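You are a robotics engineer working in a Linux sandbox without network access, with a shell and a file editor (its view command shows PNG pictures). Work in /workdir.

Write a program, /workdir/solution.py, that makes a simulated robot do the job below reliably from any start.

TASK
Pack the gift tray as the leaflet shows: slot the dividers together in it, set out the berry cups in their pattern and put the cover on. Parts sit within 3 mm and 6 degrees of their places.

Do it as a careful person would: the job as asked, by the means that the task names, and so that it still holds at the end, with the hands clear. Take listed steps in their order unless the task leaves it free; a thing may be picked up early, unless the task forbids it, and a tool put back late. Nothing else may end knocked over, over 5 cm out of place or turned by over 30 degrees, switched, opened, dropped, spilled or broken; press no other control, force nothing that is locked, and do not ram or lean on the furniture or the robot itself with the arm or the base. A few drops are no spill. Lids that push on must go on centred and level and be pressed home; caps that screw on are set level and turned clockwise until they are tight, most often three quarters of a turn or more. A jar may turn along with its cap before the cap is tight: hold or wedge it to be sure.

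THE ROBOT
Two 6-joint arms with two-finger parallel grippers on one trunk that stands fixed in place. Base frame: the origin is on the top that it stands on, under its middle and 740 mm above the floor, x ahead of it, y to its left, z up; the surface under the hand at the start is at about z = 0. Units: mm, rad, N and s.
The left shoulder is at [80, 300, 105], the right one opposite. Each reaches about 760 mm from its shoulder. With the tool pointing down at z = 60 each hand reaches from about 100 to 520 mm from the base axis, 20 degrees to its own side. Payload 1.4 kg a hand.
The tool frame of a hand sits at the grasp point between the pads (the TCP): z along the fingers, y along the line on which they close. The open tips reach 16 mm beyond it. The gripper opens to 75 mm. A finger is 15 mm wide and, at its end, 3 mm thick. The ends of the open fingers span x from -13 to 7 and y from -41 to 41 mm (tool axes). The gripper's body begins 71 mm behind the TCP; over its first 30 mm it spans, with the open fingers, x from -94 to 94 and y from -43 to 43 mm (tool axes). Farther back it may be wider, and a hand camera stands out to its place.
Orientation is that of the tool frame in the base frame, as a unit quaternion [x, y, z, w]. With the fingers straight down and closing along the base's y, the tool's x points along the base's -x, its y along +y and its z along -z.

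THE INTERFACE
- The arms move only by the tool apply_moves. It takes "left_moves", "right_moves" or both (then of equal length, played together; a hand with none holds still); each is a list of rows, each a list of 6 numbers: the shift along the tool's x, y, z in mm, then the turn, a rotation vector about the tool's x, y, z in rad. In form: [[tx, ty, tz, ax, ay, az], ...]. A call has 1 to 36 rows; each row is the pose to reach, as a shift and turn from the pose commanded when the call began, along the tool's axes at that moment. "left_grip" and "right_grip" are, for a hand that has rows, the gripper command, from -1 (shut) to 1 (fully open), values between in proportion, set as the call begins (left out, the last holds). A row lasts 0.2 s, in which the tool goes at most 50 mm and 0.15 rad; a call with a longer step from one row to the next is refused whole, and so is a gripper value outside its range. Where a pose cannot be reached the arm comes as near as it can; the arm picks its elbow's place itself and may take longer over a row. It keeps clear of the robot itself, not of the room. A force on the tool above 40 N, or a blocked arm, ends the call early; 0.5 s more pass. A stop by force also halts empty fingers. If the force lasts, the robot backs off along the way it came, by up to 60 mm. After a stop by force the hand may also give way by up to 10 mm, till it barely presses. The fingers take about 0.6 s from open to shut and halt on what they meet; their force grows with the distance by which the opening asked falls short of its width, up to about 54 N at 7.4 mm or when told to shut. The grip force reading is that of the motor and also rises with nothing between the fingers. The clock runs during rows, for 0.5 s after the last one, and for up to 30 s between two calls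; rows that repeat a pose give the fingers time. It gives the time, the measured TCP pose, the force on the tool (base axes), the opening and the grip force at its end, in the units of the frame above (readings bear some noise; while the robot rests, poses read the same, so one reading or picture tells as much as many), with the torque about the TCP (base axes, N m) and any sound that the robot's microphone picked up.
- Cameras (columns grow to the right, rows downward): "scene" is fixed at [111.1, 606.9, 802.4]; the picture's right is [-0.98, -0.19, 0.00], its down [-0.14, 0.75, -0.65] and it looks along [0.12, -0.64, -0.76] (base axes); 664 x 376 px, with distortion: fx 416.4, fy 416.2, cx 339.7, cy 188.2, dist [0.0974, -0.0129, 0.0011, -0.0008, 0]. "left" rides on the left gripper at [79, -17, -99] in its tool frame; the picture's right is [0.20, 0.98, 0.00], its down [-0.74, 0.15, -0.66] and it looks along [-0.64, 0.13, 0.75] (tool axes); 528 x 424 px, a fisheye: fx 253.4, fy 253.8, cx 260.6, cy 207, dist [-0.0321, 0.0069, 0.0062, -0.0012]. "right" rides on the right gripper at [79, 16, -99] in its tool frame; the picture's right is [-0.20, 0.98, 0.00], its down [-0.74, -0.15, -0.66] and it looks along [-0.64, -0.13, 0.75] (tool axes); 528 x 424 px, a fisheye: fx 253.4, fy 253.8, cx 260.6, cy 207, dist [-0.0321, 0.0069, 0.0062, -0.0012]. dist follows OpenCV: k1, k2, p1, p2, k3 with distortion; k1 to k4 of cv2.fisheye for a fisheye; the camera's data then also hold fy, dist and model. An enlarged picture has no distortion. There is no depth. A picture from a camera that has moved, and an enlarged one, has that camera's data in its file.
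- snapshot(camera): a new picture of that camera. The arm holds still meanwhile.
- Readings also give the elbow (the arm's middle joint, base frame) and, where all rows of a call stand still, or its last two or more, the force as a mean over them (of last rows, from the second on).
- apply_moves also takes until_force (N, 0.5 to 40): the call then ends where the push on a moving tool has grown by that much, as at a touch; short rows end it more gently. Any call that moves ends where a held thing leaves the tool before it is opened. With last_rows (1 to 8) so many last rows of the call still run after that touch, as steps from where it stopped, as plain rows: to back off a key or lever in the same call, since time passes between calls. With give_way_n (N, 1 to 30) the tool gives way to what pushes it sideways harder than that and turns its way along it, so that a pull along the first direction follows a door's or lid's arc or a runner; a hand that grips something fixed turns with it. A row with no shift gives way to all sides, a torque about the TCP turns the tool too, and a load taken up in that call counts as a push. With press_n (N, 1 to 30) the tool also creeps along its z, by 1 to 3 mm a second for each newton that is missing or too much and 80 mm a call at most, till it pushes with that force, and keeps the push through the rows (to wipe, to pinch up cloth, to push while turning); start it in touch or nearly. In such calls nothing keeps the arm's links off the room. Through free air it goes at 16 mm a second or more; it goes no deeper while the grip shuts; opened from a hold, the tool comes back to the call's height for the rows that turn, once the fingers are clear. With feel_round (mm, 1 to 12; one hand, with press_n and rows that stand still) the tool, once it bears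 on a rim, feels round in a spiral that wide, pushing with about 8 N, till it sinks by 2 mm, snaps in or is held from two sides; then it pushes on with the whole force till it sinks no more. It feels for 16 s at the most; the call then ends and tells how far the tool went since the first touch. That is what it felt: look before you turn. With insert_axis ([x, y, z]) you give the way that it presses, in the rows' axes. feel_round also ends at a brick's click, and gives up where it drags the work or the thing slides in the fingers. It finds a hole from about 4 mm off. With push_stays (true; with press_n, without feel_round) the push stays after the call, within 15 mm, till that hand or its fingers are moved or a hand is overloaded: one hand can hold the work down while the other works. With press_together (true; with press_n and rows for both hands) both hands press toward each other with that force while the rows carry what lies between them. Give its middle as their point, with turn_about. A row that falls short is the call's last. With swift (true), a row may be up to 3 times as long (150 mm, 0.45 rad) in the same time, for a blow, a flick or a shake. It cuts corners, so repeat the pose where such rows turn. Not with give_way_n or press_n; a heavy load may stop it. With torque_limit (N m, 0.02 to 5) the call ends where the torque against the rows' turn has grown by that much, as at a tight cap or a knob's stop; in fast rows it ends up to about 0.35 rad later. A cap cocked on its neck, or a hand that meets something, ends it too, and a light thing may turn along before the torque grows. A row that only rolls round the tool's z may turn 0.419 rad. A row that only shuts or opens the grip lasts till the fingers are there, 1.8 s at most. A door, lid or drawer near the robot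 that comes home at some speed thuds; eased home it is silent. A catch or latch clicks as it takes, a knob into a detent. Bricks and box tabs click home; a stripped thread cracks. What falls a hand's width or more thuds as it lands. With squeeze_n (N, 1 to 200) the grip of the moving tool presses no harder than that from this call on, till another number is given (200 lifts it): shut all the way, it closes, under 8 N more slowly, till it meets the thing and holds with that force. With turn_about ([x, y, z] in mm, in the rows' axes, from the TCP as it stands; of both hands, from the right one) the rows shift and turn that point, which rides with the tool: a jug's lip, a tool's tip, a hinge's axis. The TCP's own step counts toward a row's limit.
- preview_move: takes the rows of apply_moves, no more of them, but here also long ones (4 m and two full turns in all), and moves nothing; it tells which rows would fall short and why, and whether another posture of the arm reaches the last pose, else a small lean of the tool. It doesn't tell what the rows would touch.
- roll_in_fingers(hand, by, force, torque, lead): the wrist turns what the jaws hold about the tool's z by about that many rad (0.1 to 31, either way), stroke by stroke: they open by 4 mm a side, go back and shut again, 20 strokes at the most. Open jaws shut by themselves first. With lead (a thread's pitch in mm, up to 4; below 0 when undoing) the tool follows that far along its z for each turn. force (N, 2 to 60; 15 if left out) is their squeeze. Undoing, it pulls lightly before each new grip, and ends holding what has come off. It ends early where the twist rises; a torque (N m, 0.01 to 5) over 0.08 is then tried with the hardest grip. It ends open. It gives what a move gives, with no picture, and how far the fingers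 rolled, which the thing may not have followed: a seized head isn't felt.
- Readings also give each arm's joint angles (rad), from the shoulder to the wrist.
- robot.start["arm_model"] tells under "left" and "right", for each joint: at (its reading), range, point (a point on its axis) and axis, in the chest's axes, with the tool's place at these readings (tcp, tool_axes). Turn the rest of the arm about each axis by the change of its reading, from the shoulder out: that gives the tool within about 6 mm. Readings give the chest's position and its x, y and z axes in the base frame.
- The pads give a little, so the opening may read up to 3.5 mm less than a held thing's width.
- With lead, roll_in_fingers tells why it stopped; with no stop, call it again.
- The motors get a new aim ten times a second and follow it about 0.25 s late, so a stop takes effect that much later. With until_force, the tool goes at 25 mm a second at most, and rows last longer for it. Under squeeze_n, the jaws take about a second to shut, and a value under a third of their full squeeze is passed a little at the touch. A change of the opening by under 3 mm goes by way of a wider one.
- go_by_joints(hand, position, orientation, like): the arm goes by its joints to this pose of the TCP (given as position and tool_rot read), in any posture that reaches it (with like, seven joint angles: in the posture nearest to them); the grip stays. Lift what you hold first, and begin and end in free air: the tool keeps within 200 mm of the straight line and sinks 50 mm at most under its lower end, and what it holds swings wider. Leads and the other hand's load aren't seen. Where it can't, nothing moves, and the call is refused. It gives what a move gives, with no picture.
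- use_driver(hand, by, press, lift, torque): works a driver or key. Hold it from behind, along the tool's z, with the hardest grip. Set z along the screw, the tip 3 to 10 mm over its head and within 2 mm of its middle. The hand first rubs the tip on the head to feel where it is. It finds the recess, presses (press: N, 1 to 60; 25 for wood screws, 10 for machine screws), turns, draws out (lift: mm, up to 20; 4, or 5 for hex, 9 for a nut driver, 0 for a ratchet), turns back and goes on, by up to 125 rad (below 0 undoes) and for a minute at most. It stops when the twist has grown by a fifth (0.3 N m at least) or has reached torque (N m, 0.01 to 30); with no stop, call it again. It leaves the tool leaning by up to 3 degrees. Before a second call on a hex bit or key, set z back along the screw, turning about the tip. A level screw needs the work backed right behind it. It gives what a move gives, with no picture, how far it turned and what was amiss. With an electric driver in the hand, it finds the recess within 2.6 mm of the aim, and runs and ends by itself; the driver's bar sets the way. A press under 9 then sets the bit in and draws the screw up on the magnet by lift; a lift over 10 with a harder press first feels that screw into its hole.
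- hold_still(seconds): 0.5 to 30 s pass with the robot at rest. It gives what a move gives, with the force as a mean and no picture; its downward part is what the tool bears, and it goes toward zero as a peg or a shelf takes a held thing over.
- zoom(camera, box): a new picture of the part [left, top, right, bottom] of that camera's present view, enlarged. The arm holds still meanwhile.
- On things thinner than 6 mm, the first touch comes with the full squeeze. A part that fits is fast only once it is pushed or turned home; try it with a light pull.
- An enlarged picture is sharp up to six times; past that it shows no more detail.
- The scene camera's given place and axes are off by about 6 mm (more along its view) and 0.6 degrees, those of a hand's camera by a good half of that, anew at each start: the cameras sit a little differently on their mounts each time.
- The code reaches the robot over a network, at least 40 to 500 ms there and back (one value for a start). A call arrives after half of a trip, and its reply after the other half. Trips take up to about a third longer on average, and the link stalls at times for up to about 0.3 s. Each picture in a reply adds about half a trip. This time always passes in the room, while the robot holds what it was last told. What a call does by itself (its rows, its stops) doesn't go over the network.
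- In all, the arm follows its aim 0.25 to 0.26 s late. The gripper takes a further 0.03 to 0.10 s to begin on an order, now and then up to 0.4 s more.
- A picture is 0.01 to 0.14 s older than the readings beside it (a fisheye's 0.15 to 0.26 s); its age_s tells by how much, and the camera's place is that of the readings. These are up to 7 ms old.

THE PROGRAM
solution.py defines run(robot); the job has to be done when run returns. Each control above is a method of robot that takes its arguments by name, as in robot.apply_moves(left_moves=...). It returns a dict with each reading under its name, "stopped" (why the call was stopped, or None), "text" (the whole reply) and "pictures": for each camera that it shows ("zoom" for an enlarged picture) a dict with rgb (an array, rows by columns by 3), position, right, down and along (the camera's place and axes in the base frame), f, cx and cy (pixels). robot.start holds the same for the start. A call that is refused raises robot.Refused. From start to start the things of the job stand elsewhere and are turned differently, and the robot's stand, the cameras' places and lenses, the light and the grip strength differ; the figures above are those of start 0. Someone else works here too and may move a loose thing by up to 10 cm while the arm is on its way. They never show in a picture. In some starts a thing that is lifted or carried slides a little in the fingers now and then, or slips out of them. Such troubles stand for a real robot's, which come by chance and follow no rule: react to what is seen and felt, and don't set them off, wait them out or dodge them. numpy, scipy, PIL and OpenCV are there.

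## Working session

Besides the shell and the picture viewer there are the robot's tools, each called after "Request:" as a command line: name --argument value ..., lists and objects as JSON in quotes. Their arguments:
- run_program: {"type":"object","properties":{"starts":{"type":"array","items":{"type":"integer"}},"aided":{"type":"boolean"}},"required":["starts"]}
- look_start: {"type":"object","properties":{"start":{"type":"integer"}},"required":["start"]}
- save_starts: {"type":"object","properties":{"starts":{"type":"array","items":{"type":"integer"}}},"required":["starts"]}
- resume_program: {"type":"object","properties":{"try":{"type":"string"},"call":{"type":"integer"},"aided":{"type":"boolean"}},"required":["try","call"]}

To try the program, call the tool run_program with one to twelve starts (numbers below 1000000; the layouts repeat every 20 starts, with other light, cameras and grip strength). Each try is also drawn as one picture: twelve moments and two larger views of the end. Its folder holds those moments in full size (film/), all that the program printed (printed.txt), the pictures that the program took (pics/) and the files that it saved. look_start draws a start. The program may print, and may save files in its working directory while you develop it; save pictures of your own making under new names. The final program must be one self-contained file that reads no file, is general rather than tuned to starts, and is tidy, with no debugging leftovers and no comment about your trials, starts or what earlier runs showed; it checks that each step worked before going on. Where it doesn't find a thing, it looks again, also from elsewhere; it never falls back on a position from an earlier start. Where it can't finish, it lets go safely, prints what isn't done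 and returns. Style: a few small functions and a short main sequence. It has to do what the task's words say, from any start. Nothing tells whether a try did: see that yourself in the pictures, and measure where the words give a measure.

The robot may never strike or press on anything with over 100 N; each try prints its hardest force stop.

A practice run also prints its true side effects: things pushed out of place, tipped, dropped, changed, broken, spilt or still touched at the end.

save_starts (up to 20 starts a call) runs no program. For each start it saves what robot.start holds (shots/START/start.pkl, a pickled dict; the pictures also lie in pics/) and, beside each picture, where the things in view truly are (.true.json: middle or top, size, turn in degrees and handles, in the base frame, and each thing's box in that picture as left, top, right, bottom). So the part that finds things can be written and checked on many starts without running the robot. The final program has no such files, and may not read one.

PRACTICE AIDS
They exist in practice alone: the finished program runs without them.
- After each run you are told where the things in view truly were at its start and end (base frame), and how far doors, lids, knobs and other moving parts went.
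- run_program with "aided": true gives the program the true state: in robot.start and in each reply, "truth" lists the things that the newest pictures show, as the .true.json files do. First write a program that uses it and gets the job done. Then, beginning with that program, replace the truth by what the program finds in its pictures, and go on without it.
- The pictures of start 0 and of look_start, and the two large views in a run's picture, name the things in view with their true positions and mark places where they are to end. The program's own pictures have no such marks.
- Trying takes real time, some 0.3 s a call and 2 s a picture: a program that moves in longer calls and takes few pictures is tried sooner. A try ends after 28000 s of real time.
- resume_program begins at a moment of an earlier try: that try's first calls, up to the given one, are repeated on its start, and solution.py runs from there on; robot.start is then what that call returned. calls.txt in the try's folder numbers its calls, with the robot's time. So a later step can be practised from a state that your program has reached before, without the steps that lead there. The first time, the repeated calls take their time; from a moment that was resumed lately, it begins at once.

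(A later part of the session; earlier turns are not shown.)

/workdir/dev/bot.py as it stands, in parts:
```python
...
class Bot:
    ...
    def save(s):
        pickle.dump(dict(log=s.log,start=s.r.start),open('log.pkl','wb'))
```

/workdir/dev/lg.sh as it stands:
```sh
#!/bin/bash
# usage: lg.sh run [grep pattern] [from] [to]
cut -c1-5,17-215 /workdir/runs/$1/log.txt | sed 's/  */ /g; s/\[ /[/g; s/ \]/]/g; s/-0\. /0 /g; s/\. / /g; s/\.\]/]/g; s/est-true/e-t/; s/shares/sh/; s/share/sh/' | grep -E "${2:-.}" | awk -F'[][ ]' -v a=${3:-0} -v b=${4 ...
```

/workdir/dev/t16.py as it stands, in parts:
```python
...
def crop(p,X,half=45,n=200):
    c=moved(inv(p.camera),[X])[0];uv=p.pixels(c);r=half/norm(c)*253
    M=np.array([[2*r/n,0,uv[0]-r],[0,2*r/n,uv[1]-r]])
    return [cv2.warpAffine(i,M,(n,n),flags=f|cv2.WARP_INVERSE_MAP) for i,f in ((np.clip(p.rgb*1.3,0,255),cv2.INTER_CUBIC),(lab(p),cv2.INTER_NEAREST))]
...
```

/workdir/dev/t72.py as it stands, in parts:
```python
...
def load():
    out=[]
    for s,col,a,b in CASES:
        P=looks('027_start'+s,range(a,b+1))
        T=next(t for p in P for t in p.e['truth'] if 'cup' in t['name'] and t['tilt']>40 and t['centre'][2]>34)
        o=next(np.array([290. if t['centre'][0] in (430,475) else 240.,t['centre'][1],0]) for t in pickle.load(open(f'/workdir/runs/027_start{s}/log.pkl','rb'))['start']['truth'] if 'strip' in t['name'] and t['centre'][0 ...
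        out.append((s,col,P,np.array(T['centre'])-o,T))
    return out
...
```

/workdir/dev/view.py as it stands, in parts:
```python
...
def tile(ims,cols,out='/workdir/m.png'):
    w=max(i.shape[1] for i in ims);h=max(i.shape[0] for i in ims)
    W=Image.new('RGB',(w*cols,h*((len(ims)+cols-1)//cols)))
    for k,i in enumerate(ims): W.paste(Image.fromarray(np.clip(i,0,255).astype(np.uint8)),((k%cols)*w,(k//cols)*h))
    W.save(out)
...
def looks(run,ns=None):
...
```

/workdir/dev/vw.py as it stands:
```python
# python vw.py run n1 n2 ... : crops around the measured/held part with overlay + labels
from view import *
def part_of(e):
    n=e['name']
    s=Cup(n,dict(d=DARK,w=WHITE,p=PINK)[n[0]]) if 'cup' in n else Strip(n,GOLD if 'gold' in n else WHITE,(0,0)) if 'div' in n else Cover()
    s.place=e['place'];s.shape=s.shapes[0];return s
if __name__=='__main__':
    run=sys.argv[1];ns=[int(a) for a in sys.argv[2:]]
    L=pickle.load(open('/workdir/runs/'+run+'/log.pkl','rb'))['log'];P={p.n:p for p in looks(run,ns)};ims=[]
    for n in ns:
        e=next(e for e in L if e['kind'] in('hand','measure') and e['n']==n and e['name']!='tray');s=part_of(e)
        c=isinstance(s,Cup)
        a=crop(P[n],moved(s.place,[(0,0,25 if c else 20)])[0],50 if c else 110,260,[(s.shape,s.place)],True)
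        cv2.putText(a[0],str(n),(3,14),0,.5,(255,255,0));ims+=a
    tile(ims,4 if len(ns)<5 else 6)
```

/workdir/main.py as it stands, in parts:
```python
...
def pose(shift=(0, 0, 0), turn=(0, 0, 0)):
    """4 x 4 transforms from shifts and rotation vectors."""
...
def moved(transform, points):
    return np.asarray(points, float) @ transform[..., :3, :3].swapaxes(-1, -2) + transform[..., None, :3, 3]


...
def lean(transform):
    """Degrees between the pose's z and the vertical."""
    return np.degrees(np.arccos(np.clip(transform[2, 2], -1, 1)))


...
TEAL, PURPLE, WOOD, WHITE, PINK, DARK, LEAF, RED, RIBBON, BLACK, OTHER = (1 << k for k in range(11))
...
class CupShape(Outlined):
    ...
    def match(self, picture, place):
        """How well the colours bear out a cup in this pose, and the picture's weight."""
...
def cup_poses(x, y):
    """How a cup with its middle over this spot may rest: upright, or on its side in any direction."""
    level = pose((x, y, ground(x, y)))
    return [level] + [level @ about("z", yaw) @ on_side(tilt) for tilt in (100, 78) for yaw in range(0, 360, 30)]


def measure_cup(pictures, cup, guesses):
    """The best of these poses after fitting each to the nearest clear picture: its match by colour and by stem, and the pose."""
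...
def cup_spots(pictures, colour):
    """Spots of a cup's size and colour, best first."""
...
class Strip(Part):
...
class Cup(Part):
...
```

```bash
cd /workdir; dev/lg.sh 028_start1020 . 176 275 | grep -v 'measure cover' | cut -c1-170
```

```text
[178 look r sh 0.27 0.65 jump [-0.26 -0.34 -0.12 -0.07 0.03 0.01] at [-9 -29 70] tray [0.94 0.12 0.28] e-t [0.66 -0.01 -0.5]
[178 inhand sh [0.6] w 1.4 [-2.98 0.23 -32.32 0.31 22.79 -0.05] place [0.48 -28.43 38.94 0.22 -0.14 0.17] e-t [-0.56 0.52 0.94] tilt 1 yaw -180.0
[178 THREAD True looks 3
[182 look r sh 0.33 0.70 jump [0.07 -0.04 -0.26 -0.01 0.02 -0.01] at [-9 -27 86] tray [0.83 0.25 0.36] e-t [-0.06 0.12 -0.5]
[182 measure white divider False sh 0.25 [1.01 -28.25 17 0 0 0.36] e-t [0.01 -0.25 0] tilt 0 yaw -180.0
[184 look r sh 0.88 0.93 jump [1.33 -0.22 0.16 -0.08 -0.48 -0.05] at [26 -66 157] tray [0.77 0 0.46] e-t [-0.17 0.25 -0.5]
[186 look r sh 0.81 0.79 jump [-0.54 0.09 0.52 0.02 -0.06 0.06] at [7 -37 166] tray [0.76 0.13 0.43] e-t [-0.23 0 -0.5]
[188 look r sh 0.65 0.74 jump [-0.46 0.26 -0.59 -0.07 0.13 0.05] at [-13 -51 162] tray [0.65 -0.46 0.4] e-t [-0.24 0.13 -0.5]
[188 FIND white divider ok lean 5 [1.6 -30.8 18.7 -5.3 -0.3 0.5] e-t [0.55 -1.54 1.61] tilt 0 yaw -180.0
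[188 found all
[188 PICK white divider [2 -31 19 -5 0 1] 2 goals cost 18 right tilt 5
[191 look r sh 0.59 0.77 jump [1 0.05 1.1 0.15 -0.18 -0.15] at [-8 -21 124] tray [0.37 -0.02 0.48] e-t [-0.35 -0.46 -0.5]
[191 measure white divider True sh 0.54 [1.54 -31.42 18.73 -5.85 -0.43 0.41] e-t [0.43 -2 1.65] tilt 0 yaw -180.0
[191 measure white cup True sh 1.00 score 0.41 [130.16 -147.67 12 0 0 -0] e-t [0.16 -0.67 -0] tilt 0 yaw -131.0
[191 measure pink cup True sh 1.00 score 0.72 [19.6 -165.74 12 0 0 -0] e-t [-0.4 -0.74 0] tilt 0 yaw 172.0
[193 look r sh 0.56 0.76 jump [0.75 0.23 0.38 0.09 -0.09 -0.04] at [-8 -25 82] tray [0.27 0.54 0.55] e-t [-0.63 -0.02 -0.5]
[193 measure white divider True sh 0.42 [0.93 -30.64 18.68 -5.86 -0.52 0.41] e-t [-0.2 -1.21 1.61] tilt 0 yaw -180.0
[193 measure pink cup True sh 1.00 score 0.69 [20.2 -165.54 12.01 0 0 -0] e-t [0.2 -0.54 0.01] tilt 0 yaw 172.0
[200 look r sh 0.53 0.18 jump [0.21 -0.07 -0.29 -0.01 -0.02 0.01] at [-8 -27 77] tray [1.69 0.77 -0.01] e-t [-0.73 2.54 -14.
[200 inhand sh [0.84] w 1.3 [8.14 0.13 -30.15 0.28 0.45 0.1] place [-0.51 -30.06 47.26 -5.76 0.86 0.09] e-t [-0.3 0.34 2.19] tilt 5 yaw -180.0
[203 FAILED the tray comes along
[205 look r sh 0.83 0.86 jump [0.59 0.58 0.5 0.2 -0.18 -0.03] at [39 -63 141] tray [1.76 -1.01 0.32] e-t [-0.31 1.77 -0.5]
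[207 look r sh 0.77 0.82 jump [-0.28 -0.56 -0.06 -0.16 0.01 0] at [8 -7 165] tray [1.55 -1.38 0.38] e-t [-0.24 -0.01 -0.5]
[209 look r sh 0.68 0.69 jump [-0.07 -0.02 -0.06 -0.06 0.01 0.01] at [-10 -22 162] tray [1.46 -1.6 0.42] e-t [-0.45 -0.38 -0.5]
[209 FIND white divider ok lean 18 [1 -21.8 20.2 17.6 0 0.3] e-t [-0.04 3.99 2.57] tilt 0 yaw -180.0
[209 found all
[209 PICK white divider [1 -22 20 18 0 0] 2 goals cost 18 right tilt 18
[212 look r sh 0.62 0.71 jump [-0.91 -0.13 0.13 -0.02 0.19 -0.02] at [-9 -53 120] tray [1.41 -1.48 0.43] e-t [-0.54 -0.6 -0.5]
[212 measure white divider True sh 0.65 [1.92 -23.18 19.67 16.44 -0.07 -0.03] e-t [0.91 2.86 2.1] tilt 0 yaw -180.0
[214 look r sh 0.52 0.74 jump [0.77 -0.66 0.01 -0.03 -0.06 -0.15] at [-6 -43 79] tray [1.57 -1.09 0.38] e-t [-0.59 -0.48 -0.5]
[214 measure white divider True sh 0.41 [1.83 -22.68 19.62 16.05 -0.18 -0.2] e-t [0.78 3.45 2.08] tilt 0 yaw -180.0
[219 FAILED the fingers have missed the white divider
[221 look r sh 0.84 0.88 jump [0.68 0.26 0.56 0.13 -0.34 0.09] at [39 -87 141] tray [1.75 -0.07 0.2] e-t [-0.43 -1.09 -0.5]
[223 look r sh 0.81 0.80 jump [-0.41 -0.17 -0.06 -0.07 0.03 -0.01] at [8 -30 165] tray [1.67 -0.08 0.13] e-t [-0.25 -0.07 -0.5]
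[225 look r sh 0.62 0.74 jump [-0.27 0.22 -0.04 -0.03 0.01 0.11] at [-11 -46 161] tray [1.61 -0.3 0.08] e-t [-0.33 -0.08 -0.5]
[225 FIND white divider ok lean 6 [2.2 -26.5 19.5 6.2 -0.5 0.2] e-t [1.05 0.98 2.41] tilt 2 yaw -180.0
[225 found all
[225 PICK white divider [2 -26 19 6 0 0] 2 goals cost 20 right tilt 23
[228 look r sh 0.38 0.69 jump [-0.02 -0.36 -0.35 -0.03 0.1 -0.06] at [1 -37 124] tray [1.72 0.37 0.06] e-t [-0.39 -0.3 -0.5]
[228 measure white divider True sh 0.46 [2.39 -26.52 19.43 5.65 -0.46 -0.13] e-t [1.28 1.1 2.36] tilt 2 yaw -180.0
[230 look r sh 0.24 0.67 jump [0.01 -0.38 0 -0.02 0.02 -0.04] at [2 -35 80] tray [1.95 0.82 0.06] e-t [-0.28 0.37 -0.5]
[230 measure white divider False sh 0.20 [2.62 -26.07 19.43 5.65 -0.47 -0.14] e-t [1.51 1.55 2.36] tilt 2 yaw -180.0
[230 FAILED something has been moved
[232 look r sh 0.87 0.93 jump [0.46 -0.11 0.05 0 -0.15 -0.04] at [25 -63 157] tray [1.75 0.16 0.15] e-t [-0.05 0.82 -0.5]
[234 look r sh 0.80 0.79 jump [-1.22 0.95 0.24 0.05 0.05 0.19] at [8 -32 166] tray [1.76 -0.09 0.1] e-t [-0.25 0.16 -0.5]
[236 look r sh 0.63 0.73 jump [0.76 -0.13 -0.38 -0.03 -0.03 -0.07] at [-10 -50 162] tray [1.61 -0.26 0.07] e-t [-0.24 -0.09 -0.5]
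[236 FIND white divider ok lean 1 [1.4 -29.8 19.4 -0.6 -0.3 0.2] e-t [0.35 -0.61 2.37] tilt 2 yaw -180.0
[236 found all
[236 DONE white divider [0 -28.5] 0.69
[238 look r sh 0.60 0.76 jump [0.28 -0.51 0.4 0.08 0.01 -0.03] at [-7 1 164] tray [1.43 0.03 0.2] e-t [-0.39 -0.26 -0.5]
[240 look r sh 0.73 0.87 jump [-0.77 0.02 -0.36 -0.03 0.04 0.18] at [-74 19 145] tray [1.64 0.05 0.19] e-t [-0.57 0.03 -0.5]
[240 measure white divider True sh 0.46 [1.24 28.89 18.53 0.66 -0.28 -0.11] e-t [-0.83 0.72 1.53] tilt 0 yaw 0.0
[240 measure white divider True sh 0.80 [1.65 29.95 18.56 2.04 -0.35 0.11] e-t [-0.44 1.45 1.55] tilt 0 yaw 0.0
[240 measure white divider True sh 0.85 [1.27 -28.81 19.46 -0.36 -0.19 0.19] e-t [0.22 0.28 2.46] tilt 2 yaw -180.0
[240 measure white divider True sh 0.85 [1.45 -30.51 19.54 -1.69 -0.34 0.25] e-t [0.37 -1.1 2.53] tilt 2 yaw -180.0
[240 INSPECT True
[240 PICK dark cup [193 -281 36 -50 90 42] 192 goals cost 90 right tilt 15
[243 look r sh 0.59 0.61 jump [-1 0.1 -0.86 0.03 0.24 -0.07] at [190 -239 118] tray [2.37 -0.69 -0.01] e-t [-323.36 0.05 -1
[243 measure dark cup True sh 1.00 score 0.51 [186.53 -281.01 35.79 -37.73 92.74 10.45] e-t [7.01 -2.97 -5.51] tilt 0 yaw -167.0
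[243 measure white cup True sh 1.00 score 0.85 [129.94 -146.52 12 0 0 -0] e-t [-0.06 0.48 -0] tilt 0 yaw -131.0
[243 measure pink cup True sh 1.00 score 0.95 [64.82 -253.34 12 0 0 0] e-t [-0.18 -0.34 0] tilt 0 yaw -34.0
[243 measure pink cup True sh 1.00 score 1.00 [140.2 -242.16 12.01 0 0 0] e-t [0.2 -0.16 0.01] tilt 0 yaw 99.0
[243 FAILED something has been moved
[243 PICK dark cup [187 -281 36 -38 93 10] 192 goals cost 91 right tilt 10
[246 look r sh 0.72 0.67 jump [-0.14 0.97 -0.99 0.08 0.14 0.06] at [214 -264 121] tray [2.4 -0.68 0.15] e-t [-322.63 -0.69 -1
[246 measure dark cup True sh 1.00 score 0.56 [189.29 -281.98 35.79 -30.85 96.34 25.92] e-t [8.33 -1.68 -5.51] tilt 0 yaw -167.0
[248 look r sh 0.67 0.70 jump [-0.3 -0.43 -0.32 0 0.09 -0.12] at [216 -264 69] tray [2.26 -0.91 0.27] e-t [-322.6 -0.68 -1
[248 measure dark cup True sh 1.00 score 0.61 [195.63 -276.75 35.79 -31.68 96.14 26.62] e-t [14.43 3.89 -5.51] tilt 0 yaw -167.0
[255 FAILED the fingers have missed the dark cup
[257 look r sh 0.86 0.73 jump [-0.03 1.94 -0.71 0.15 0.11 0.2] at [173 -238 156] tray [2.19 -0.05 0.43] e-t [-325.74 -1.91 -1
[259 look r sh 0.89 0.00 jump [-0.03 -0.5 0.17 -0.04 0.01 -0.04] at [157 -212 142] tray [2.19 -0.05 0.43] 
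[261 look r sh 0.58 0.55 jump [-0.04 -0.67 0.14 0.04 -0.02 -0.14] at [181 -299 162] tray [2.02 -1.09 0.27] e-t [-325.81 -1.05 -1
[261 found all
[261 SHOVE [201 -272 12 0 0 0]
[264 look r sh 0.85 0.60 jump [-0.31 0.6 -1.25 0.08 0.21 0.08] at [145 -269 121] tray [1.72 -0.16 0.08] 
[264 measure dark cup True sh 1.00 score 0.65 [201.06 -272.68 12 0 0 -0] e-t [1.06 -0.68 -0] tilt 0 yaw -173.0
[266 look r sh 0.76 0.63 jump [-0.83 -0.2 -0.71 0.03 0.15 -0.04] at [154 -272 72] tray [1.64 0.03 0.06] 
[266 measure dark cup True sh 1.00 score 0.69 [200.99 -272.17 12 0 0 -0] e-t [0.99 -0.17 0] tilt 0 yaw -173.0
[275 look r sh 0.81 0.55 jump [-0.01 0.39 0.52 0.04 -0.04 0.14] at [178 -310 158] tray [1.25 -0.42 0.03] 
```

```bash
cd /workdir; dev/lg.sh 028_start1020 'PICK|FAILED|DONE|measure white cup|NOT' 495 700 | cut -c1-150 | head -40; cd dev; cat > t76.py <<'E'
from vw import *
run='028_start1020'
L=pickle.load(open('/workdir/runs/'+run+'/log.pkl','rb'))['log']
ims=[]
for p in looks(run,[182,186,209,230]):
    s=Strip('w',WHITE,(0,0));s.place=p.e['tray']@pose((0,-28.5,17))
    ims+=crop(p,np.array([0,-28,30.]),100,380,[(s.shapes[0],s.place)],True)
    print(p.e['cast'][:2]/p.e['cast'][2])
tile(ims,4)
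E
python t76.py
```

```text
[495 PICK white cup [-37 -13 37 -107 34 107] 336 goals cost 176 right OTHERGRIP tilt 10
[498 measure white cup True sh 0.00 score 0.38 [-37.36 -12.83 37 -107.29 33.82 107.29] e-t [-0.84 -4.49 0] tilt 92 yaw -125.0
[500 measure white cup True sh 0.00 score 0.38 [-37.26 -12.89 37 -107.32 33.78 107.32] e-t [-0.75 -4.57 0] tilt 92 yaw -125.0
[524 PICK white cup [-185 11 24 29 97 -24] 840 goals cost 67 right tilt 30
[527 measure white cup True sh 0.00 score 0.58 [-184.4 8.66 23.82 120.3 -32.97 100.91] e-t [-0.22 -0.89 0.47] tilt 100 yaw 20.0
[529 measure white cup False sh 0.00 score 0.20 [-184.4 8.66 23.82 120.3 -32.97 100.91] e-t [-0.22 -0.89 0.47] tilt 100 yaw 20.0
[529 FAILED something has been moved
[535 PICK white cup [-185 8 24 27 97 -23] 840 goals cost 67 right tilt 30
[538 measure white cup True sh 0.00 score 0.59 [-184.56 8.02 23.81 122.48 -29.58 102.82] e-t [0.35 -0.22 0.48] tilt 100 yaw 20.0
[540 measure white cup False sh 0.00 score 0.24 [-184.56 8.02 23.81 122.48 -29.58 102.82] e-t [0.35 -0.22 0.48] tilt 100 yaw 20.0
[540 FAILED something has been moved
[546 PICK white cup [-185 8 24 26 97 -22] 840 goals cost 67 right tilt 30
[549 measure white cup True sh 0.00 score 0.60 [-184.06 8.59 23.81 119.64 -33.87 100.43] e-t [-0.09 -1.32 0.47] tilt 100 yaw 20.0
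[551 measure white cup False sh 0.00 score 0.27 [-184.06 8.59 23.81 119.64 -33.87 100.43] e-t [-0.09 -1.32 0.47] tilt 100 yaw 20.0
[551 FAILED something has been moved
[557 PICK white cup [-184 11 24 30 97 -25] 840 goals cost 67 right tilt 30
[560 measure white cup True sh 0.00 score 0.56 [-184.16 8.2 23.82 119.48 -34.13 100.25] e-t [-0.26 -1.81 0.48] tilt 100 yaw 20.0
[562 measure white cup False sh 0.00 score 0.23 [-184.16 8.2 23.82 119.48 -34.13 100.25] e-t [-0.26 -1.81 0.48] tilt 100 yaw 20.0
[562 FAILED something has been moved
[568 PICK white cup [-186 9 24 27 97 -23] 840 goals cost 67 right tilt 30
[571 measure white cup True sh 0.00 score 0.59 [-184.85 7.75 23.81 122.7 -29.32 102.94] e-t [0.11 -0.38 0.47] tilt 100 yaw 20.0
[573 measure white cup False sh 0.00 score 0.16 [-184.85 7.75 23.81 122.7 -29.32 102.94] e-t [0.11 -0.38 0.47] tilt 100 yaw 20.0
[573 FAILED something has been moved
[579 PICK white cup [-186 8 24 27 97 -22] 840 goals cost 67 right tilt 30
[582 measure white cup True sh 0.00 score 0.59 [-184.28 8.31 23.81 119.54 -34.05 100.3] e-t [-0.36 -1.66 0.47] tilt 100 yaw 20.0
[584 measure white cup False sh 0.00 score 0.25 [-184.28 8.31 23.81 119.54 -34.05 100.3] e-t [-0.36 -1.66 0.47] tilt 100 yaw 20.0
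[584 FAILED something has been moved
[590 PICK white cup [-185 9 24 27 97 -23] 840 goals cost 67 right tilt 30
[593 measure white cup True sh 0.00 score 0.63 [-184.5 7.63 23.8 122.78 -29.12 103.07] e-t [0.5 -0.43 0.47] tilt 100 yaw 20.0
[595 measure white cup False sh 0.00 score 0.24 [-184.5 7.63 23.8 122.78 -29.12 103.07] e-t [0.5 -0.43 0.47] tilt 100 yaw 20.0
[595 FAILED something has been moved
[601 PICK white cup [-185 9 24 27 97 -23] 840 goals cost 67 right tilt 30
[604 measure white cup True sh 0.00 score 0.61 [-184.53 7.72 23.81 122.93 -28.9 103.18] e-t [0.52 -0.25 0.47] tilt 100 yaw 20.0
[606 measure white cup False sh 0.00 score 0.20 [-184.53 7.72 23.81 122.93 -28.9 103.18] e-t [0.52 -0.25 0.47] tilt 100 yaw 20.0
[606 FAILED something has been moved
[612 PICK white cup [-149 -13 24 -121 31 102] 200 goals cost 81 right tilt 0
[615 measure white cup True sh 0.00 score 0.80 [-148.12 -14.01 23.83 -28.65 -96.99 -24.01] e-t [-5.78 2.37 0.46] tilt 100 yaw 20.0
[617 measure white cup True sh 0.00 score 0.67 [-146.25 -11.98 23.83 -24.03 -97.89 -20.15] e-t [-5.07 2.42 0.46] tilt 100 yaw 20.0
[637 PICK white cup [-42 -245 36 -50 90 42] 840 goals cost 78 left tilt 33
[642 measure white cup True sh 1.00 score 0.91 [-41.61 -244.56 35.81 -99.6 -69.51 -95.82] e-t [0.57 -1.44 0.47] tilt 100 yaw 108.0
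[ 0.02 -0.03]
[ 0.02 -0.02]
[ 0.02 -0.02]
[ 0.02 -0.02]
```

View /workdir/m.png

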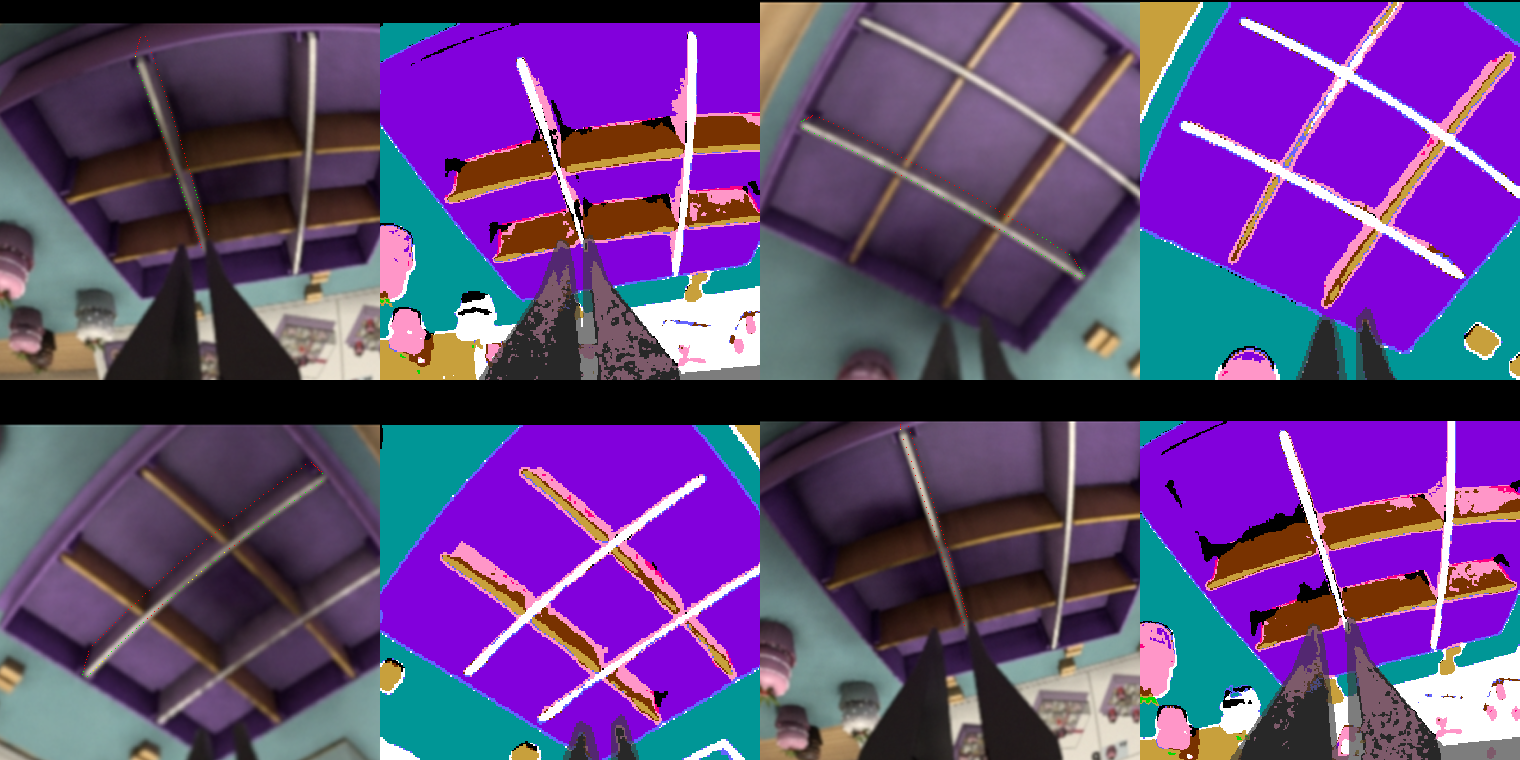

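```bash
cd /workdir/dev; python vw.py 028_start1020 243 246 248 527 529 540; cp ../m.png /tmp/a.png; cat > t77.py <<'E'
from vw import *
run='028_start1020'
P=looks(run,range(0,29));c=np.array([201,-266,37.])
cup=Cup('d',DARK)
spots=cup_spots(P,DARK);print(spots[:5])
spot=min(spots,key=lambda q:norm(q[:2]-c[:2]));G=cup_poses(*spot[:2]);shape=cup.shapes[0]
views=sorted(P,key=lambda p:-shape.match(p,G[0])[1])[:3];print([(p.n,round(shape.match(p,G[0])[1],2)) for p in views])
R=[measure_cup(P,cup,[g]) for g in G]
for k in [0]+list(np.argsort([-r[0]-.1*r[1] for r in R])[:3]): print(k,'%.2f %.2f'%R[k][:2],moved(R[k][2],[(0,0,25)])[0],lean(R[k][2]),[round(shape.match(p,R[k][2])[0],2) for p in views])
ims=[]
for p in views: ims+=crop(p,c,50,260,[(shape,R[0][2])],True)
tile(ims,6)
A=np.array(Image.open('/tmp/a.png'));B=np.array(Image.open('/workdir/m.png'));Image.fromarray(np.vstack([A,B])).save('/workdir/m.png')
E
python t77.py
```

```text
[[ 200. -268.   34.]]
[(28, np.float64(0.68)), (22, np.float64(0.37)), (26, np.float64(0.33))]
0 0.56 1.00 [ 202.52 -266.22   37.  ] 0.0004478398838586409 [np.float64(0.8), np.float64(0.46), np.float64(0.33)]
4 0.69 0.50 [ 205.99 -260.31   31.48] 99.91394004012862 [np.float64(0.91), np.float64(0.58), np.float64(0.59)]
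3 0.64 0.50 [ 204.94 -261.66   31.48] 99.94010103516625 [np.float64(0.78), np.float64(0.57), np.float64(0.64)]
2 0.63 0.50 [ 204.41 -262.17   31.48] 99.93933778662681 [np.float64(0.8), np.float64(0.54), np.float64(0.57)]
```

View /workdir/m.png

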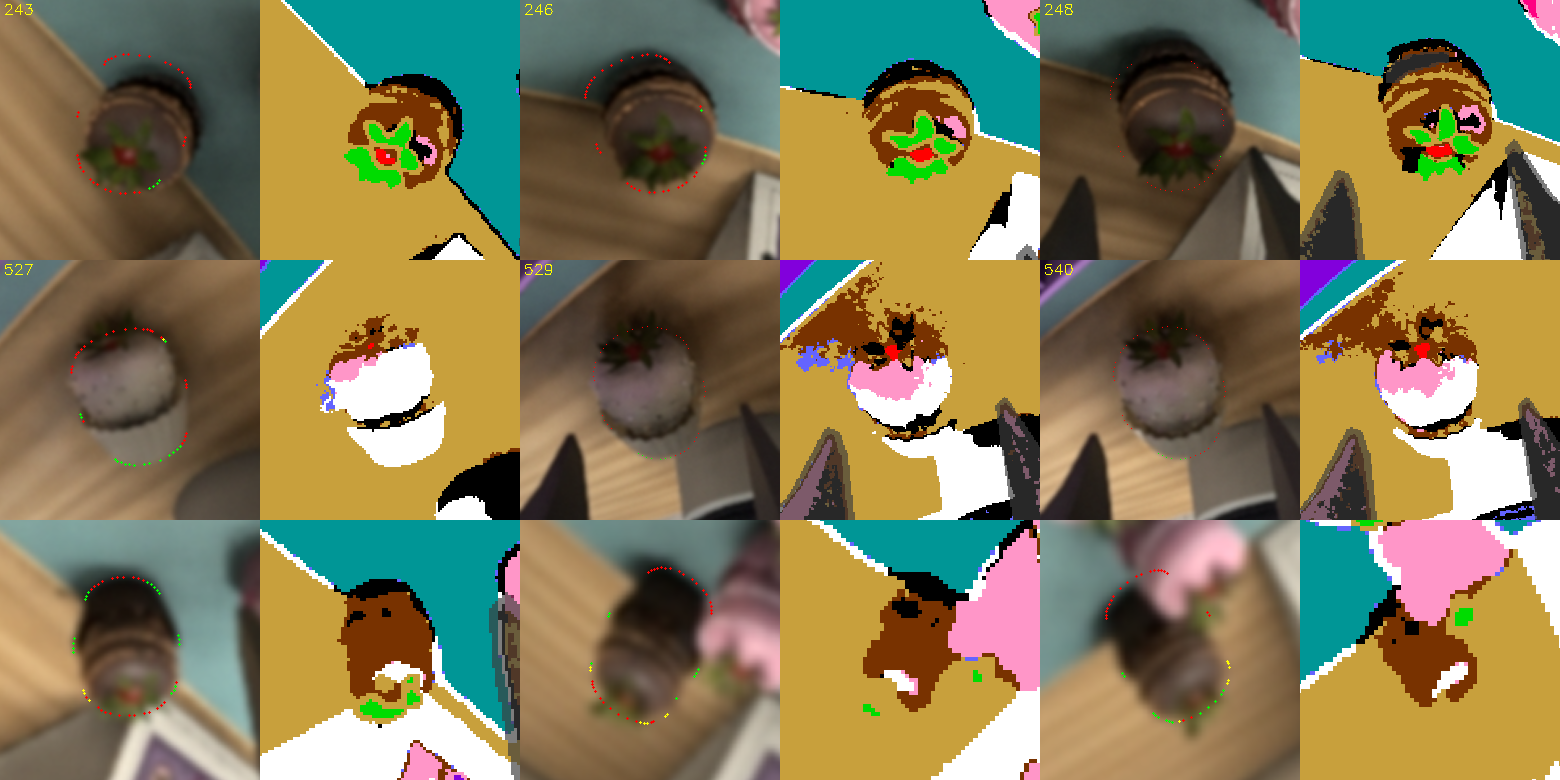

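```bash
cd /workdir; dev/lg.sh 028_start1009 'PICK|PUT|FAILED|DONE|inhand|NOT|measure white cup' 255 345 | cut -c1-170 | head -50; echo; dev/lg.sh 028_start1019 'PICK|PUT|FAILED|DONE|inhand|NOT|measure white cup' 283 312 | cut -c1-170 | head -20
```

```text
[255 PICK white cup [-36 -57 37 126 2 -126] 336 goals cost 178 left OTHERGRIP tilt 0
[258 measure white cup True sh 0.00 score 0.27 [-34.86 -56.11 37.01 1.77 -89.99 1.77] e-t [-4.84 1.91 0.01] tilt 92 yaw 90.0
[260 measure white cup True sh 0.00 score 0.27 [-34.81 -55.85 37.01 1.75 -89.99 1.75] e-t [-4.79 2.18 0.01] tilt 92 yaw 90.0
[265 inhand sh [0.39 0] w 39.7 [33.02 0.85 -11.23 1.8 -89.58 0.06] place [-35.53 -56.08 87.55 3.3 -89.61 1.76] e-t [-6.49 -0.49 -0.3] tilt 93 yaw 91.0
[265 PUT white cup 336 left tilt 0
[267 inhand sh [0.5 0] w 39.7 [33.24 0.89 -12.39 2.63 -87.55 -1.07] place [-19.76 -197.86 81.29 -49.69 -87.65 -45.53] e-t [-2.07 4.69 -0.76] tilt 83 yaw 25.0
[271 inhand sh [0.53 0] w 39.7 [33.26 0.85 -12.78 3.34 -86.71 -2.3] place [-18.62 -197.9 38.49 -50.4 -89.53 -44.91] e-t [-2.92 4.52 -1.4] tilt 81 yaw 25.0
[281 PICK white cup [-45 -163 36 49 91 -41] 840 goals cost 56 right tilt 40
[284 measure white cup True sh 1.00 score 0.78 [-39.28 -167.09 35.81 56.58 87.63 -47.51] e-t [1.86 -5.53 -1.52] tilt 78 yaw 24.0
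[286 measure white cup True sh 1.00 score 0.91 [-39 -165.86 35.81 57.52 87.17 -48.32] e-t [1.69 -4.5 -1.5] tilt 78 yaw 24.0
[294 inhand sh [0.38 0.5] w 34.7 [-30.96 -0.18 -24.09 0.17 59.92 0] place [-40.29 -166.17 87.34 57.3 87.22 -48.35] e-t [2.43 -4.8 0.06] tilt 78 yaw 22.0
[294 PUT white cup 840 right tilt 40
[296 inhand sh [0.16 0] w 34.7 [-30.96 -0.18 -24.09 0.17 59.92 0] place [-30.02 -180.79 64.65 -5.16 9.61 59.8] e-t [0.37 0.05 5.24] tilt 12 yaw 139.0
[299 inhand sh [0.03 0] w 34.7 [-30.96 -0.18 -24.09 0.17 59.92 0] place [-29.32 -180.42 20.07 -5.27 9.07 59.86] e-t [0.84 0.36 4.69] tilt 9 yaw 138.0
[302 NOT HOME 3.3
[304 inhand sh [0 0] w 34.7 [-30.96 -0.18 -24.09 0.17 59.92 0] place [-26.72 -177.09 64.85 -4.68 7.28 60.1] e-t [0.92 2.1 4.59] tilt 1 yaw 138.0
[306 inhand sh [0 0] w 34.7 [-30.96 -0.18 -24.09 0.17 59.92 0] place [-32.1 -183.03 62.01 -5.45 9.84 60.09] e-t [1.29 1.97 4.57] tilt 3 yaw 138.0
[311 inhand sh [0.03 0] w 34.7 [-30.96 -0.18 -24.09 0.17 59.92 0] place [-30.06 -181.29 19.28 -5.26 9.03 59.91] e-t [1.09 1.47 3.91] tilt 3 yaw 138.0
[314 NOT HOME 3.1
[316 inhand sh [0 0] w 34.7 [-30.96 -0.18 -24.09 0.17 59.92 0] place [-25.63 -174.64 67.82 -4.51 6.97 60.44] e-t [1.93 2.44 5.58] tilt 2 yaw 139.0
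[318 inhand sh [0 0] w 34.7 [-30.96 -0.18 -24.09 0.17 59.92 0] place [-32.19 -183.24 63.15 -5.44 9.82 59.98] e-t [1.2 2.74 4.72] tilt 4 yaw 138.0
[324 inhand sh [0.03 0] w 34.7 [-30.96 -0.18 -24.09 0.17 59.92 0] place [-30.36 -180.94 18.9 -5.39 9.26 59.89] e-t [1.84 1.91 4.51] tilt 4 yaw 138.0
[327 NOT HOME 4.0
[329 inhand sh [0 0] w 34.7 [-30.96 -0.18 -24.09 0.17 59.92 0] place [-25.83 -172.93 66.21 -4.37 6.66 60.28] e-t [1.65 2.03 4.99] tilt 2 yaw 138.0
[332 inhand sh [0 0] w 34.7 [-30.96 -0.18 -24.09 0.17 59.92 0] place [-32.76 -182.23 61.78 -5.45 9.94 60.18] e-t [1.66 1.79 5.34] tilt 5 yaw 138.0
[334 inhand sh [0.11 0] w 34.7 [-30.96 -0.18 -24.09 0.17 59.92 0] place [-30.47 -180.91 19.16 -5.35 9.37 59.98] e-t [1.78 1.95 5.75] tilt 4 yaw 138.0
[337 NOT HOME 3.5
[339 inhand sh [0 0] w 34.7 [-30.96 -0.18 -24.09 0.17 59.92 0] place [-26.22 -175.2 67.22 -4.62 6.92 60.26] e-t [2.3 2.91 5.98] tilt 2 yaw 138.0
[339 FAILED the white cup does not go home
[339 PUT white cup 168 right tilt 52
[339 FAILED the white cup can't be set down as it is held

[283 measure white cup True sh 1.00 score 0.88 [-3.42 -177.47 27.52 113.46 0.16 -139.6] e-t [-1.89 -0.53 -0.37] tilt 78 yaw -105.0
[285 measure white cup True sh 1.00 score 0.91 [-4.59 -176.57 27.51 112.29 2.47 -138.17] e-t [-3.04 -0.64 -0.37] tilt 78 yaw -105.0
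[294 inhand sh [0.24 1] w 35.7 [-22.89 0.58 -33.73 -0.23 39.83 -0.03] place [-3.65 -176.37 77.4 112.05 3.24 -138.33] e-t [-2.08 -0.61 -0.41] tilt 78 yaw -106.0
[294 PUT white cup 840 left tilt 38
[296 inhand sh [0.13 0] w 34.8 [-22.89 0.58 -33.73 -0.23 39.83 -0.03] place [-32.77 -178.56 62.58 -0.06 0.29 -29.97] e-t [0.35 -0.57 2.58] tilt 6 yaw 12.0
[299 inhand sh [0.13 0] w 34.8 [-22.89 0.58 -33.73 -0.23 39.83 -0.03] place [-29.72 -178.34 16.58 0.04 0.01 -29.87] e-t [-0.72 -2.35 2.58] tilt 6 yaw 12.0
[303 NOT HOME 5.7
[305 inhand sh [0.37 0] w 34.7 [-23.83 0.46 -34.64 -0.25 39.95 -0.02] place [-22.38 -187.23 59.18 -1.55 -2.39 -29.51] e-t [1.8 -2.32 -0.85] tilt 13 yaw 15.0
[307 inhand sh [0.42 0] w 34.7 [-24.07 0.39 -34.81 -0.28 40 -0.02] place [-30.48 -177.41 61.12 0.35 0.32 -29.96] e-t [1.61 -2.6 -0.88] tilt 16 yaw 15.0
[312 inhand sh [0.32 0] w 34.7 [-24.07 0.39 -34.81 -0.28 40 -0.02] place [-30.17 -178.97 16.61 -0.07 0.09 -29.83] e-t [1.88 -1.95 -1.39] tilt 16 yaw 15.0
```

```bash
cd /workdir; dev/lg.sh 028_start1001 'measure|INSP|PICK|DONE' 653 662 | cut -c1-150 | head -24; echo; dev/lg.sh 028_start1013 'measure|INSP|PICK' 592 600 | cut -c1-150| head -24; echo;  dev/lg.sh 028_start1019 'measure|INSP|PICK' 702 710 | cut -c1-150| head -24
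```

```text
[653 measure cover True sh 0.89 [105.86 225.95 12.86 -0.15 -0.04 180] e-t [-0.21 -0.07 0.86] tilt 0 yaw -180.0
[653 DONE cover [105.9 224.06] 0.53
[653 DONE dark cup [0 0] 0.34
[653 DONE white cup [0 57] 0.80
[653 DONE white cup [57 0] 0.33
[653 DONE white cup [-57 0] 0.89
[653 DONE white cup [0 -57] 0.75
[653 DONE pink cup [57 57] 0.29
[653 DONE pink cup [-57 57] 0.06
[653 DONE pink cup [57 -57] 0.54
[653 DONE pink cup [-57 -57] 0.54
[657 measure dark cup True sh 1.00 score 0.74 [0.08 0.48 17.03 0 0 45.13] e-t [0.08 -0.52 0.03] tilt 0 yaw 56.0
[657 measure dark cup True sh 1.00 score 0.52 [-0.5 1.2 17.03 0 0 45.13] e-t [-0.5 0.2 0.03] tilt 0 yaw 56.0
[657 measure white cup True sh 1.00 score 0.71 [-0.67 58.65 17.03 0 0 -134.87] e-t [0.33 -0.35 0.03] tilt 0 yaw 99.0
[657 measure white cup True sh 1.00 score 0.71 [-0.9 59.31 17.03 0 0 -134.87] e-t [0.1 0.31 0.03] tilt 0 yaw 99.0
[657 measure pink cup True sh 1.00 score 0.83 [-57.71 -57.1 17.02 0 0 45.13] e-t [-0.71 -1.1 0.02] tilt 0 yaw -120.0
[657 measure pink cup True sh 1.00 score 0.62 [-57.68 -57.23 17.02 0 0 45.13] e-t [-0.68 -1.23 0.02] tilt 0 yaw -120.0
[657 measure white cup True sh 1.00 score 0.72 [57.62 0.56 17.03 0 0 -44.87] e-t [0.62 -0.44 0.03] tilt 0 yaw 3.0
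[657 measure white cup True sh 1.00 score 0.50 [57.24 0.32 17.03 0 0 -44.87] e-t [0.24 -0.68 0.03] tilt 0 yaw 3.0
[657 measure pink cup True sh 1.00 score 0.74 [57.05 57.91 17.03 0 0 -44.87] e-t [0.05 -0.09 0.03] tilt 0 yaw -6.0
[657 measure pink cup True sh 1.00 score 0.72 [57.15 58.14 17.03 0 0 -44.87] e-t [0.15 0.14 0.03] tilt 0 yaw -6.0
[657 measure white cup True sh 1.00 score 0.76 [-1.36 -55.72 17.02 0 0 45.13] e-t [-0.36 -0.72 0.02] tilt 0 yaw 21.0
[657 measure white cup True sh 1.00 score 0.51 [-1.53 -56.07 17.02 0 0 45.13] e-t [-0.53 -1.07 0.02] tilt 0 yaw 21.0
[657 measure pink cup True sh 1.00 score 0.82 [-60.51 57.14 17.02 0 0 -44.87] e-t [-0.51 0.14 0.02] tilt 0 yaw 47.0

[592 measure pink cup True sh 1.00 score 0.68 [-55.83 -56.62 17.01 0 0 -44.9] e-t [-0.83 0.38 0.01] tilt 0 yaw 21.0
[596 measure dark cup True sh 1.00 score 0.67 [-0.18 -0.07 17.02 0 0 -44.85] e-t [-0.18 -0.07 0.02] tilt 0 yaw -67.0
[596 measure dark cup True sh 1.00 score 0.53 [-0.07 -0.12 17.02 0 0 -44.85] e-t [-0.07 -0.12 0.02] tilt 0 yaw -67.0
[596 measure white cup True sh 1.00 score 0.78 [1.01 56.51 17.02 0 0 -134.85] e-t [0.01 -0.49 0.02] tilt 0 yaw 160.0
[596 measure white cup True sh 1.00 score 0.70 [0.89 56.58 17.02 0 0 -134.85] e-t [-0.11 -0.42 0.02] tilt 0 yaw 160.0
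[596 measure pink cup True sh 1.00 score 0.62 [-57.01 56.67 17.01 0 0 45.15] e-t [-1.01 -0.33 0.01] tilt 0 yaw -22.0
[596 measure pink cup True sh 1.00 score 0.75 [-56.69 56.81 17.01 0 0 45.15] e-t [-0.69 -0.19 0.01] tilt 0 yaw -22.0
[596 measure white cup True sh 1.00 score 0.78 [59.19 0.49 17.02 0 0 45.15] e-t [0.19 0.49 0.02] tilt 0 yaw 161.0
[596 measure white cup True sh 1.00 score 0.52 [58.99 0.04 17.02 0 0 45.15] e-t [-0.01 0.04 0.02] tilt 0 yaw 161.0
[596 measure pink cup True sh 1.00 score 0.80 [59.02 -57.19 17.02 0 0 -44.85] e-t [0.02 -0.19 0.02] tilt 0 yaw 132.0
[596 measure pink cup True sh 1.00 score 0.59 [59.67 -57.86 17.02 0 0 -44.85] e-t [0.67 -0.86 0.02] tilt 0 yaw 132.0
[596 measure white cup True sh 1.00 score 0.55 [-57.63 1.21 17.02 0 0 45.15] e-t [-0.63 0.21 0.02] tilt 0 yaw 82.0
[596 measure white cup True sh 1.00 score 0.66 [-57.66 0.82 17.02 0 0 45.15] e-t [-0.66 -0.18 0.02] tilt 0 yaw 82.0
[596 measure pink cup True sh 1.00 score 0.79 [58.43 56.79 17.02 0 0 -134.85] e-t [0.43 -0.21 0.02] tilt 0 yaw 58.0
[596 measure pink cup True sh 1.00 score 0.76 [58.41 56.92 17.02 0 0 -134.85] e-t [0.41 -0.08 0.02] tilt 0 yaw 58.0
[596 measure white cup True sh 1.00 score 0.69 [0.78 -56.28 17.02 0 0 -44.85] e-t [-0.22 -0.28 0.02] tilt 0 yaw -28.0
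[596 measure white cup True sh 1.00 score 0.37 [0.36 -57.12 17.02 0 0 -44.85] e-t [-0.64 -1.12 0.02] tilt 0 yaw -28.0
[596 measure pink cup True sh 1.00 score 0.51 [-55.49 -56.67 17.02 0 0 -44.85] e-t [-0.49 0.33 0.02] tilt 0 yaw 21.0
[596 measure pink cup True sh 1.00 score 0.55 [-55.68 -57.65 17.01 0 0 -44.85] e-t [-0.68 -0.65 0.01] tilt 0 yaw 21.0
[596 INSPECT False
[596 PICK pink cup [60 -58 17 0 0 -45] 24 goals cost 20 left tilt 20
[599 measure pink cup True sh 1.00 score 0.71 [59.37 -57.33 17.02 0 0 -44.87] e-t [0.37 -0.33 0.02] tilt 0 yaw 132.0

[702 measure pink cup True sh 1.00 score 0.71 [-57.66 -55.12 17 0 0 45.13] e-t [-0.66 -1.12 0] tilt 0 yaw -121.0
[706 measure dark cup True sh 1.00 score 0.75 [0.9 2.85 17.01 0 0 45.16] e-t [-0.1 -0.15 0.01] tilt 0 yaw -76.0
[706 measure dark cup True sh 1.00 score 0.55 [0.87 3.52 17.01 0 0 45.16] e-t [-0.13 0.52 0.01] tilt 0 yaw -76.0
[706 measure white cup True sh 1.00 score 0.66 [58.63 1.51 17.01 0 0 -44.84] e-t [-0.38 -0.49 0.01] tilt 0 yaw 29.0
[706 measure white cup True sh 1.00 score 0.43 [59.01 1.43 17.01 0 0 -44.84] e-t [0.01 -0.57 0.01] tilt 0 yaw 29.0
[706 measure pink cup True sh 1.00 score 0.79 [56.38 59.33 17.01 0 0 -134.84] e-t [-0.62 -0.67 0.01] tilt 0 yaw 148.0
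[706 measure pink cup True sh 1.00 score 0.75 [57.34 60.26 17.01 0 0 -134.84] e-t [0.34 0.26 0.01] tilt 0 yaw 148.0
[706 measure white cup True sh 1.00 score 0.70 [-57.59 3.72 17.01 0 0 45.16] e-t [-0.59 -0.28 0.01] tilt 0 yaw -57.0
[706 measure white cup True sh 1.00 score 0.63 [-57.87 4.52 17.01 0 0 45.16] e-t [-0.87 0.52 0.01] tilt 0 yaw -57.0
[706 measure pink cup True sh 1.00 score 0.65 [-56.66 57.88 17.01 0 0 45.16] e-t [-0.66 -0.12 0.01] tilt 0 yaw 148.0
[706 measure pink cup True sh 1.00 score 0.73 [-56.59 58.16 17.01 0 0 45.16] e-t [-0.59 0.16 0.01] tilt 0 yaw 148.0
[706 measure white cup True sh 1.00 score 0.74 [0.23 -54.5 17 0 0 45.16] e-t [-0.77 -0.5 0] tilt 0 yaw -13.0
[706 measure white cup True sh 1.00 score 0.46 [0.1 -55.16 17 0 0 45.16] e-t [-0.9 -1.16 0] tilt 0 yaw -13.0
[706 measure pink cup True sh 1.00 score 0.79 [57.52 -53.54 17.01 0 0 45.16] e-t [-0.48 -0.54 0.01] tilt 0 yaw 170.0
[706 measure pink cup True sh 1.00 score 0.51 [58.27 -54.25 17.01 0 0 45.16] e-t [0.27 -1.25 0.01] tilt 0 yaw 170.0
[706 measure white cup True sh 1.00 score 0.76 [-0.88 59.86 17.01 0 0 45.16] e-t [-0.88 -1.14 0.01] tilt 0 yaw -101.0
[706 measure white cup True sh 1.00 score 0.70 [-0.96 60.7 17.01 0 0 45.16] e-t [-0.96 -0.3 0.01] tilt 0 yaw -101.0
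[706 measure pink cup True sh 1.00 score 0.79 [-57.58 -54.02 17 0 0 45.16] e-t [-0.58 -0.02 0] tilt 0 yaw -121.0
[706 measure pink cup True sh 1.00 score 0.42 [-57.7 -54.39 17 0 0 45.16] e-t [-0.7 -0.39 0] tilt 0 yaw -121.0
[706 INSPECT False
[706 PICK white cup [-58 5 17 0 0 45] 168 goals cost 178 left tilt 10
[709 measure white cup True sh 1.00 score 0.62 [-57.6 3.11 17.01 0 0 45.29] e-t [-0.6 -0.89 0.01] tilt 0 yaw -57.0
```

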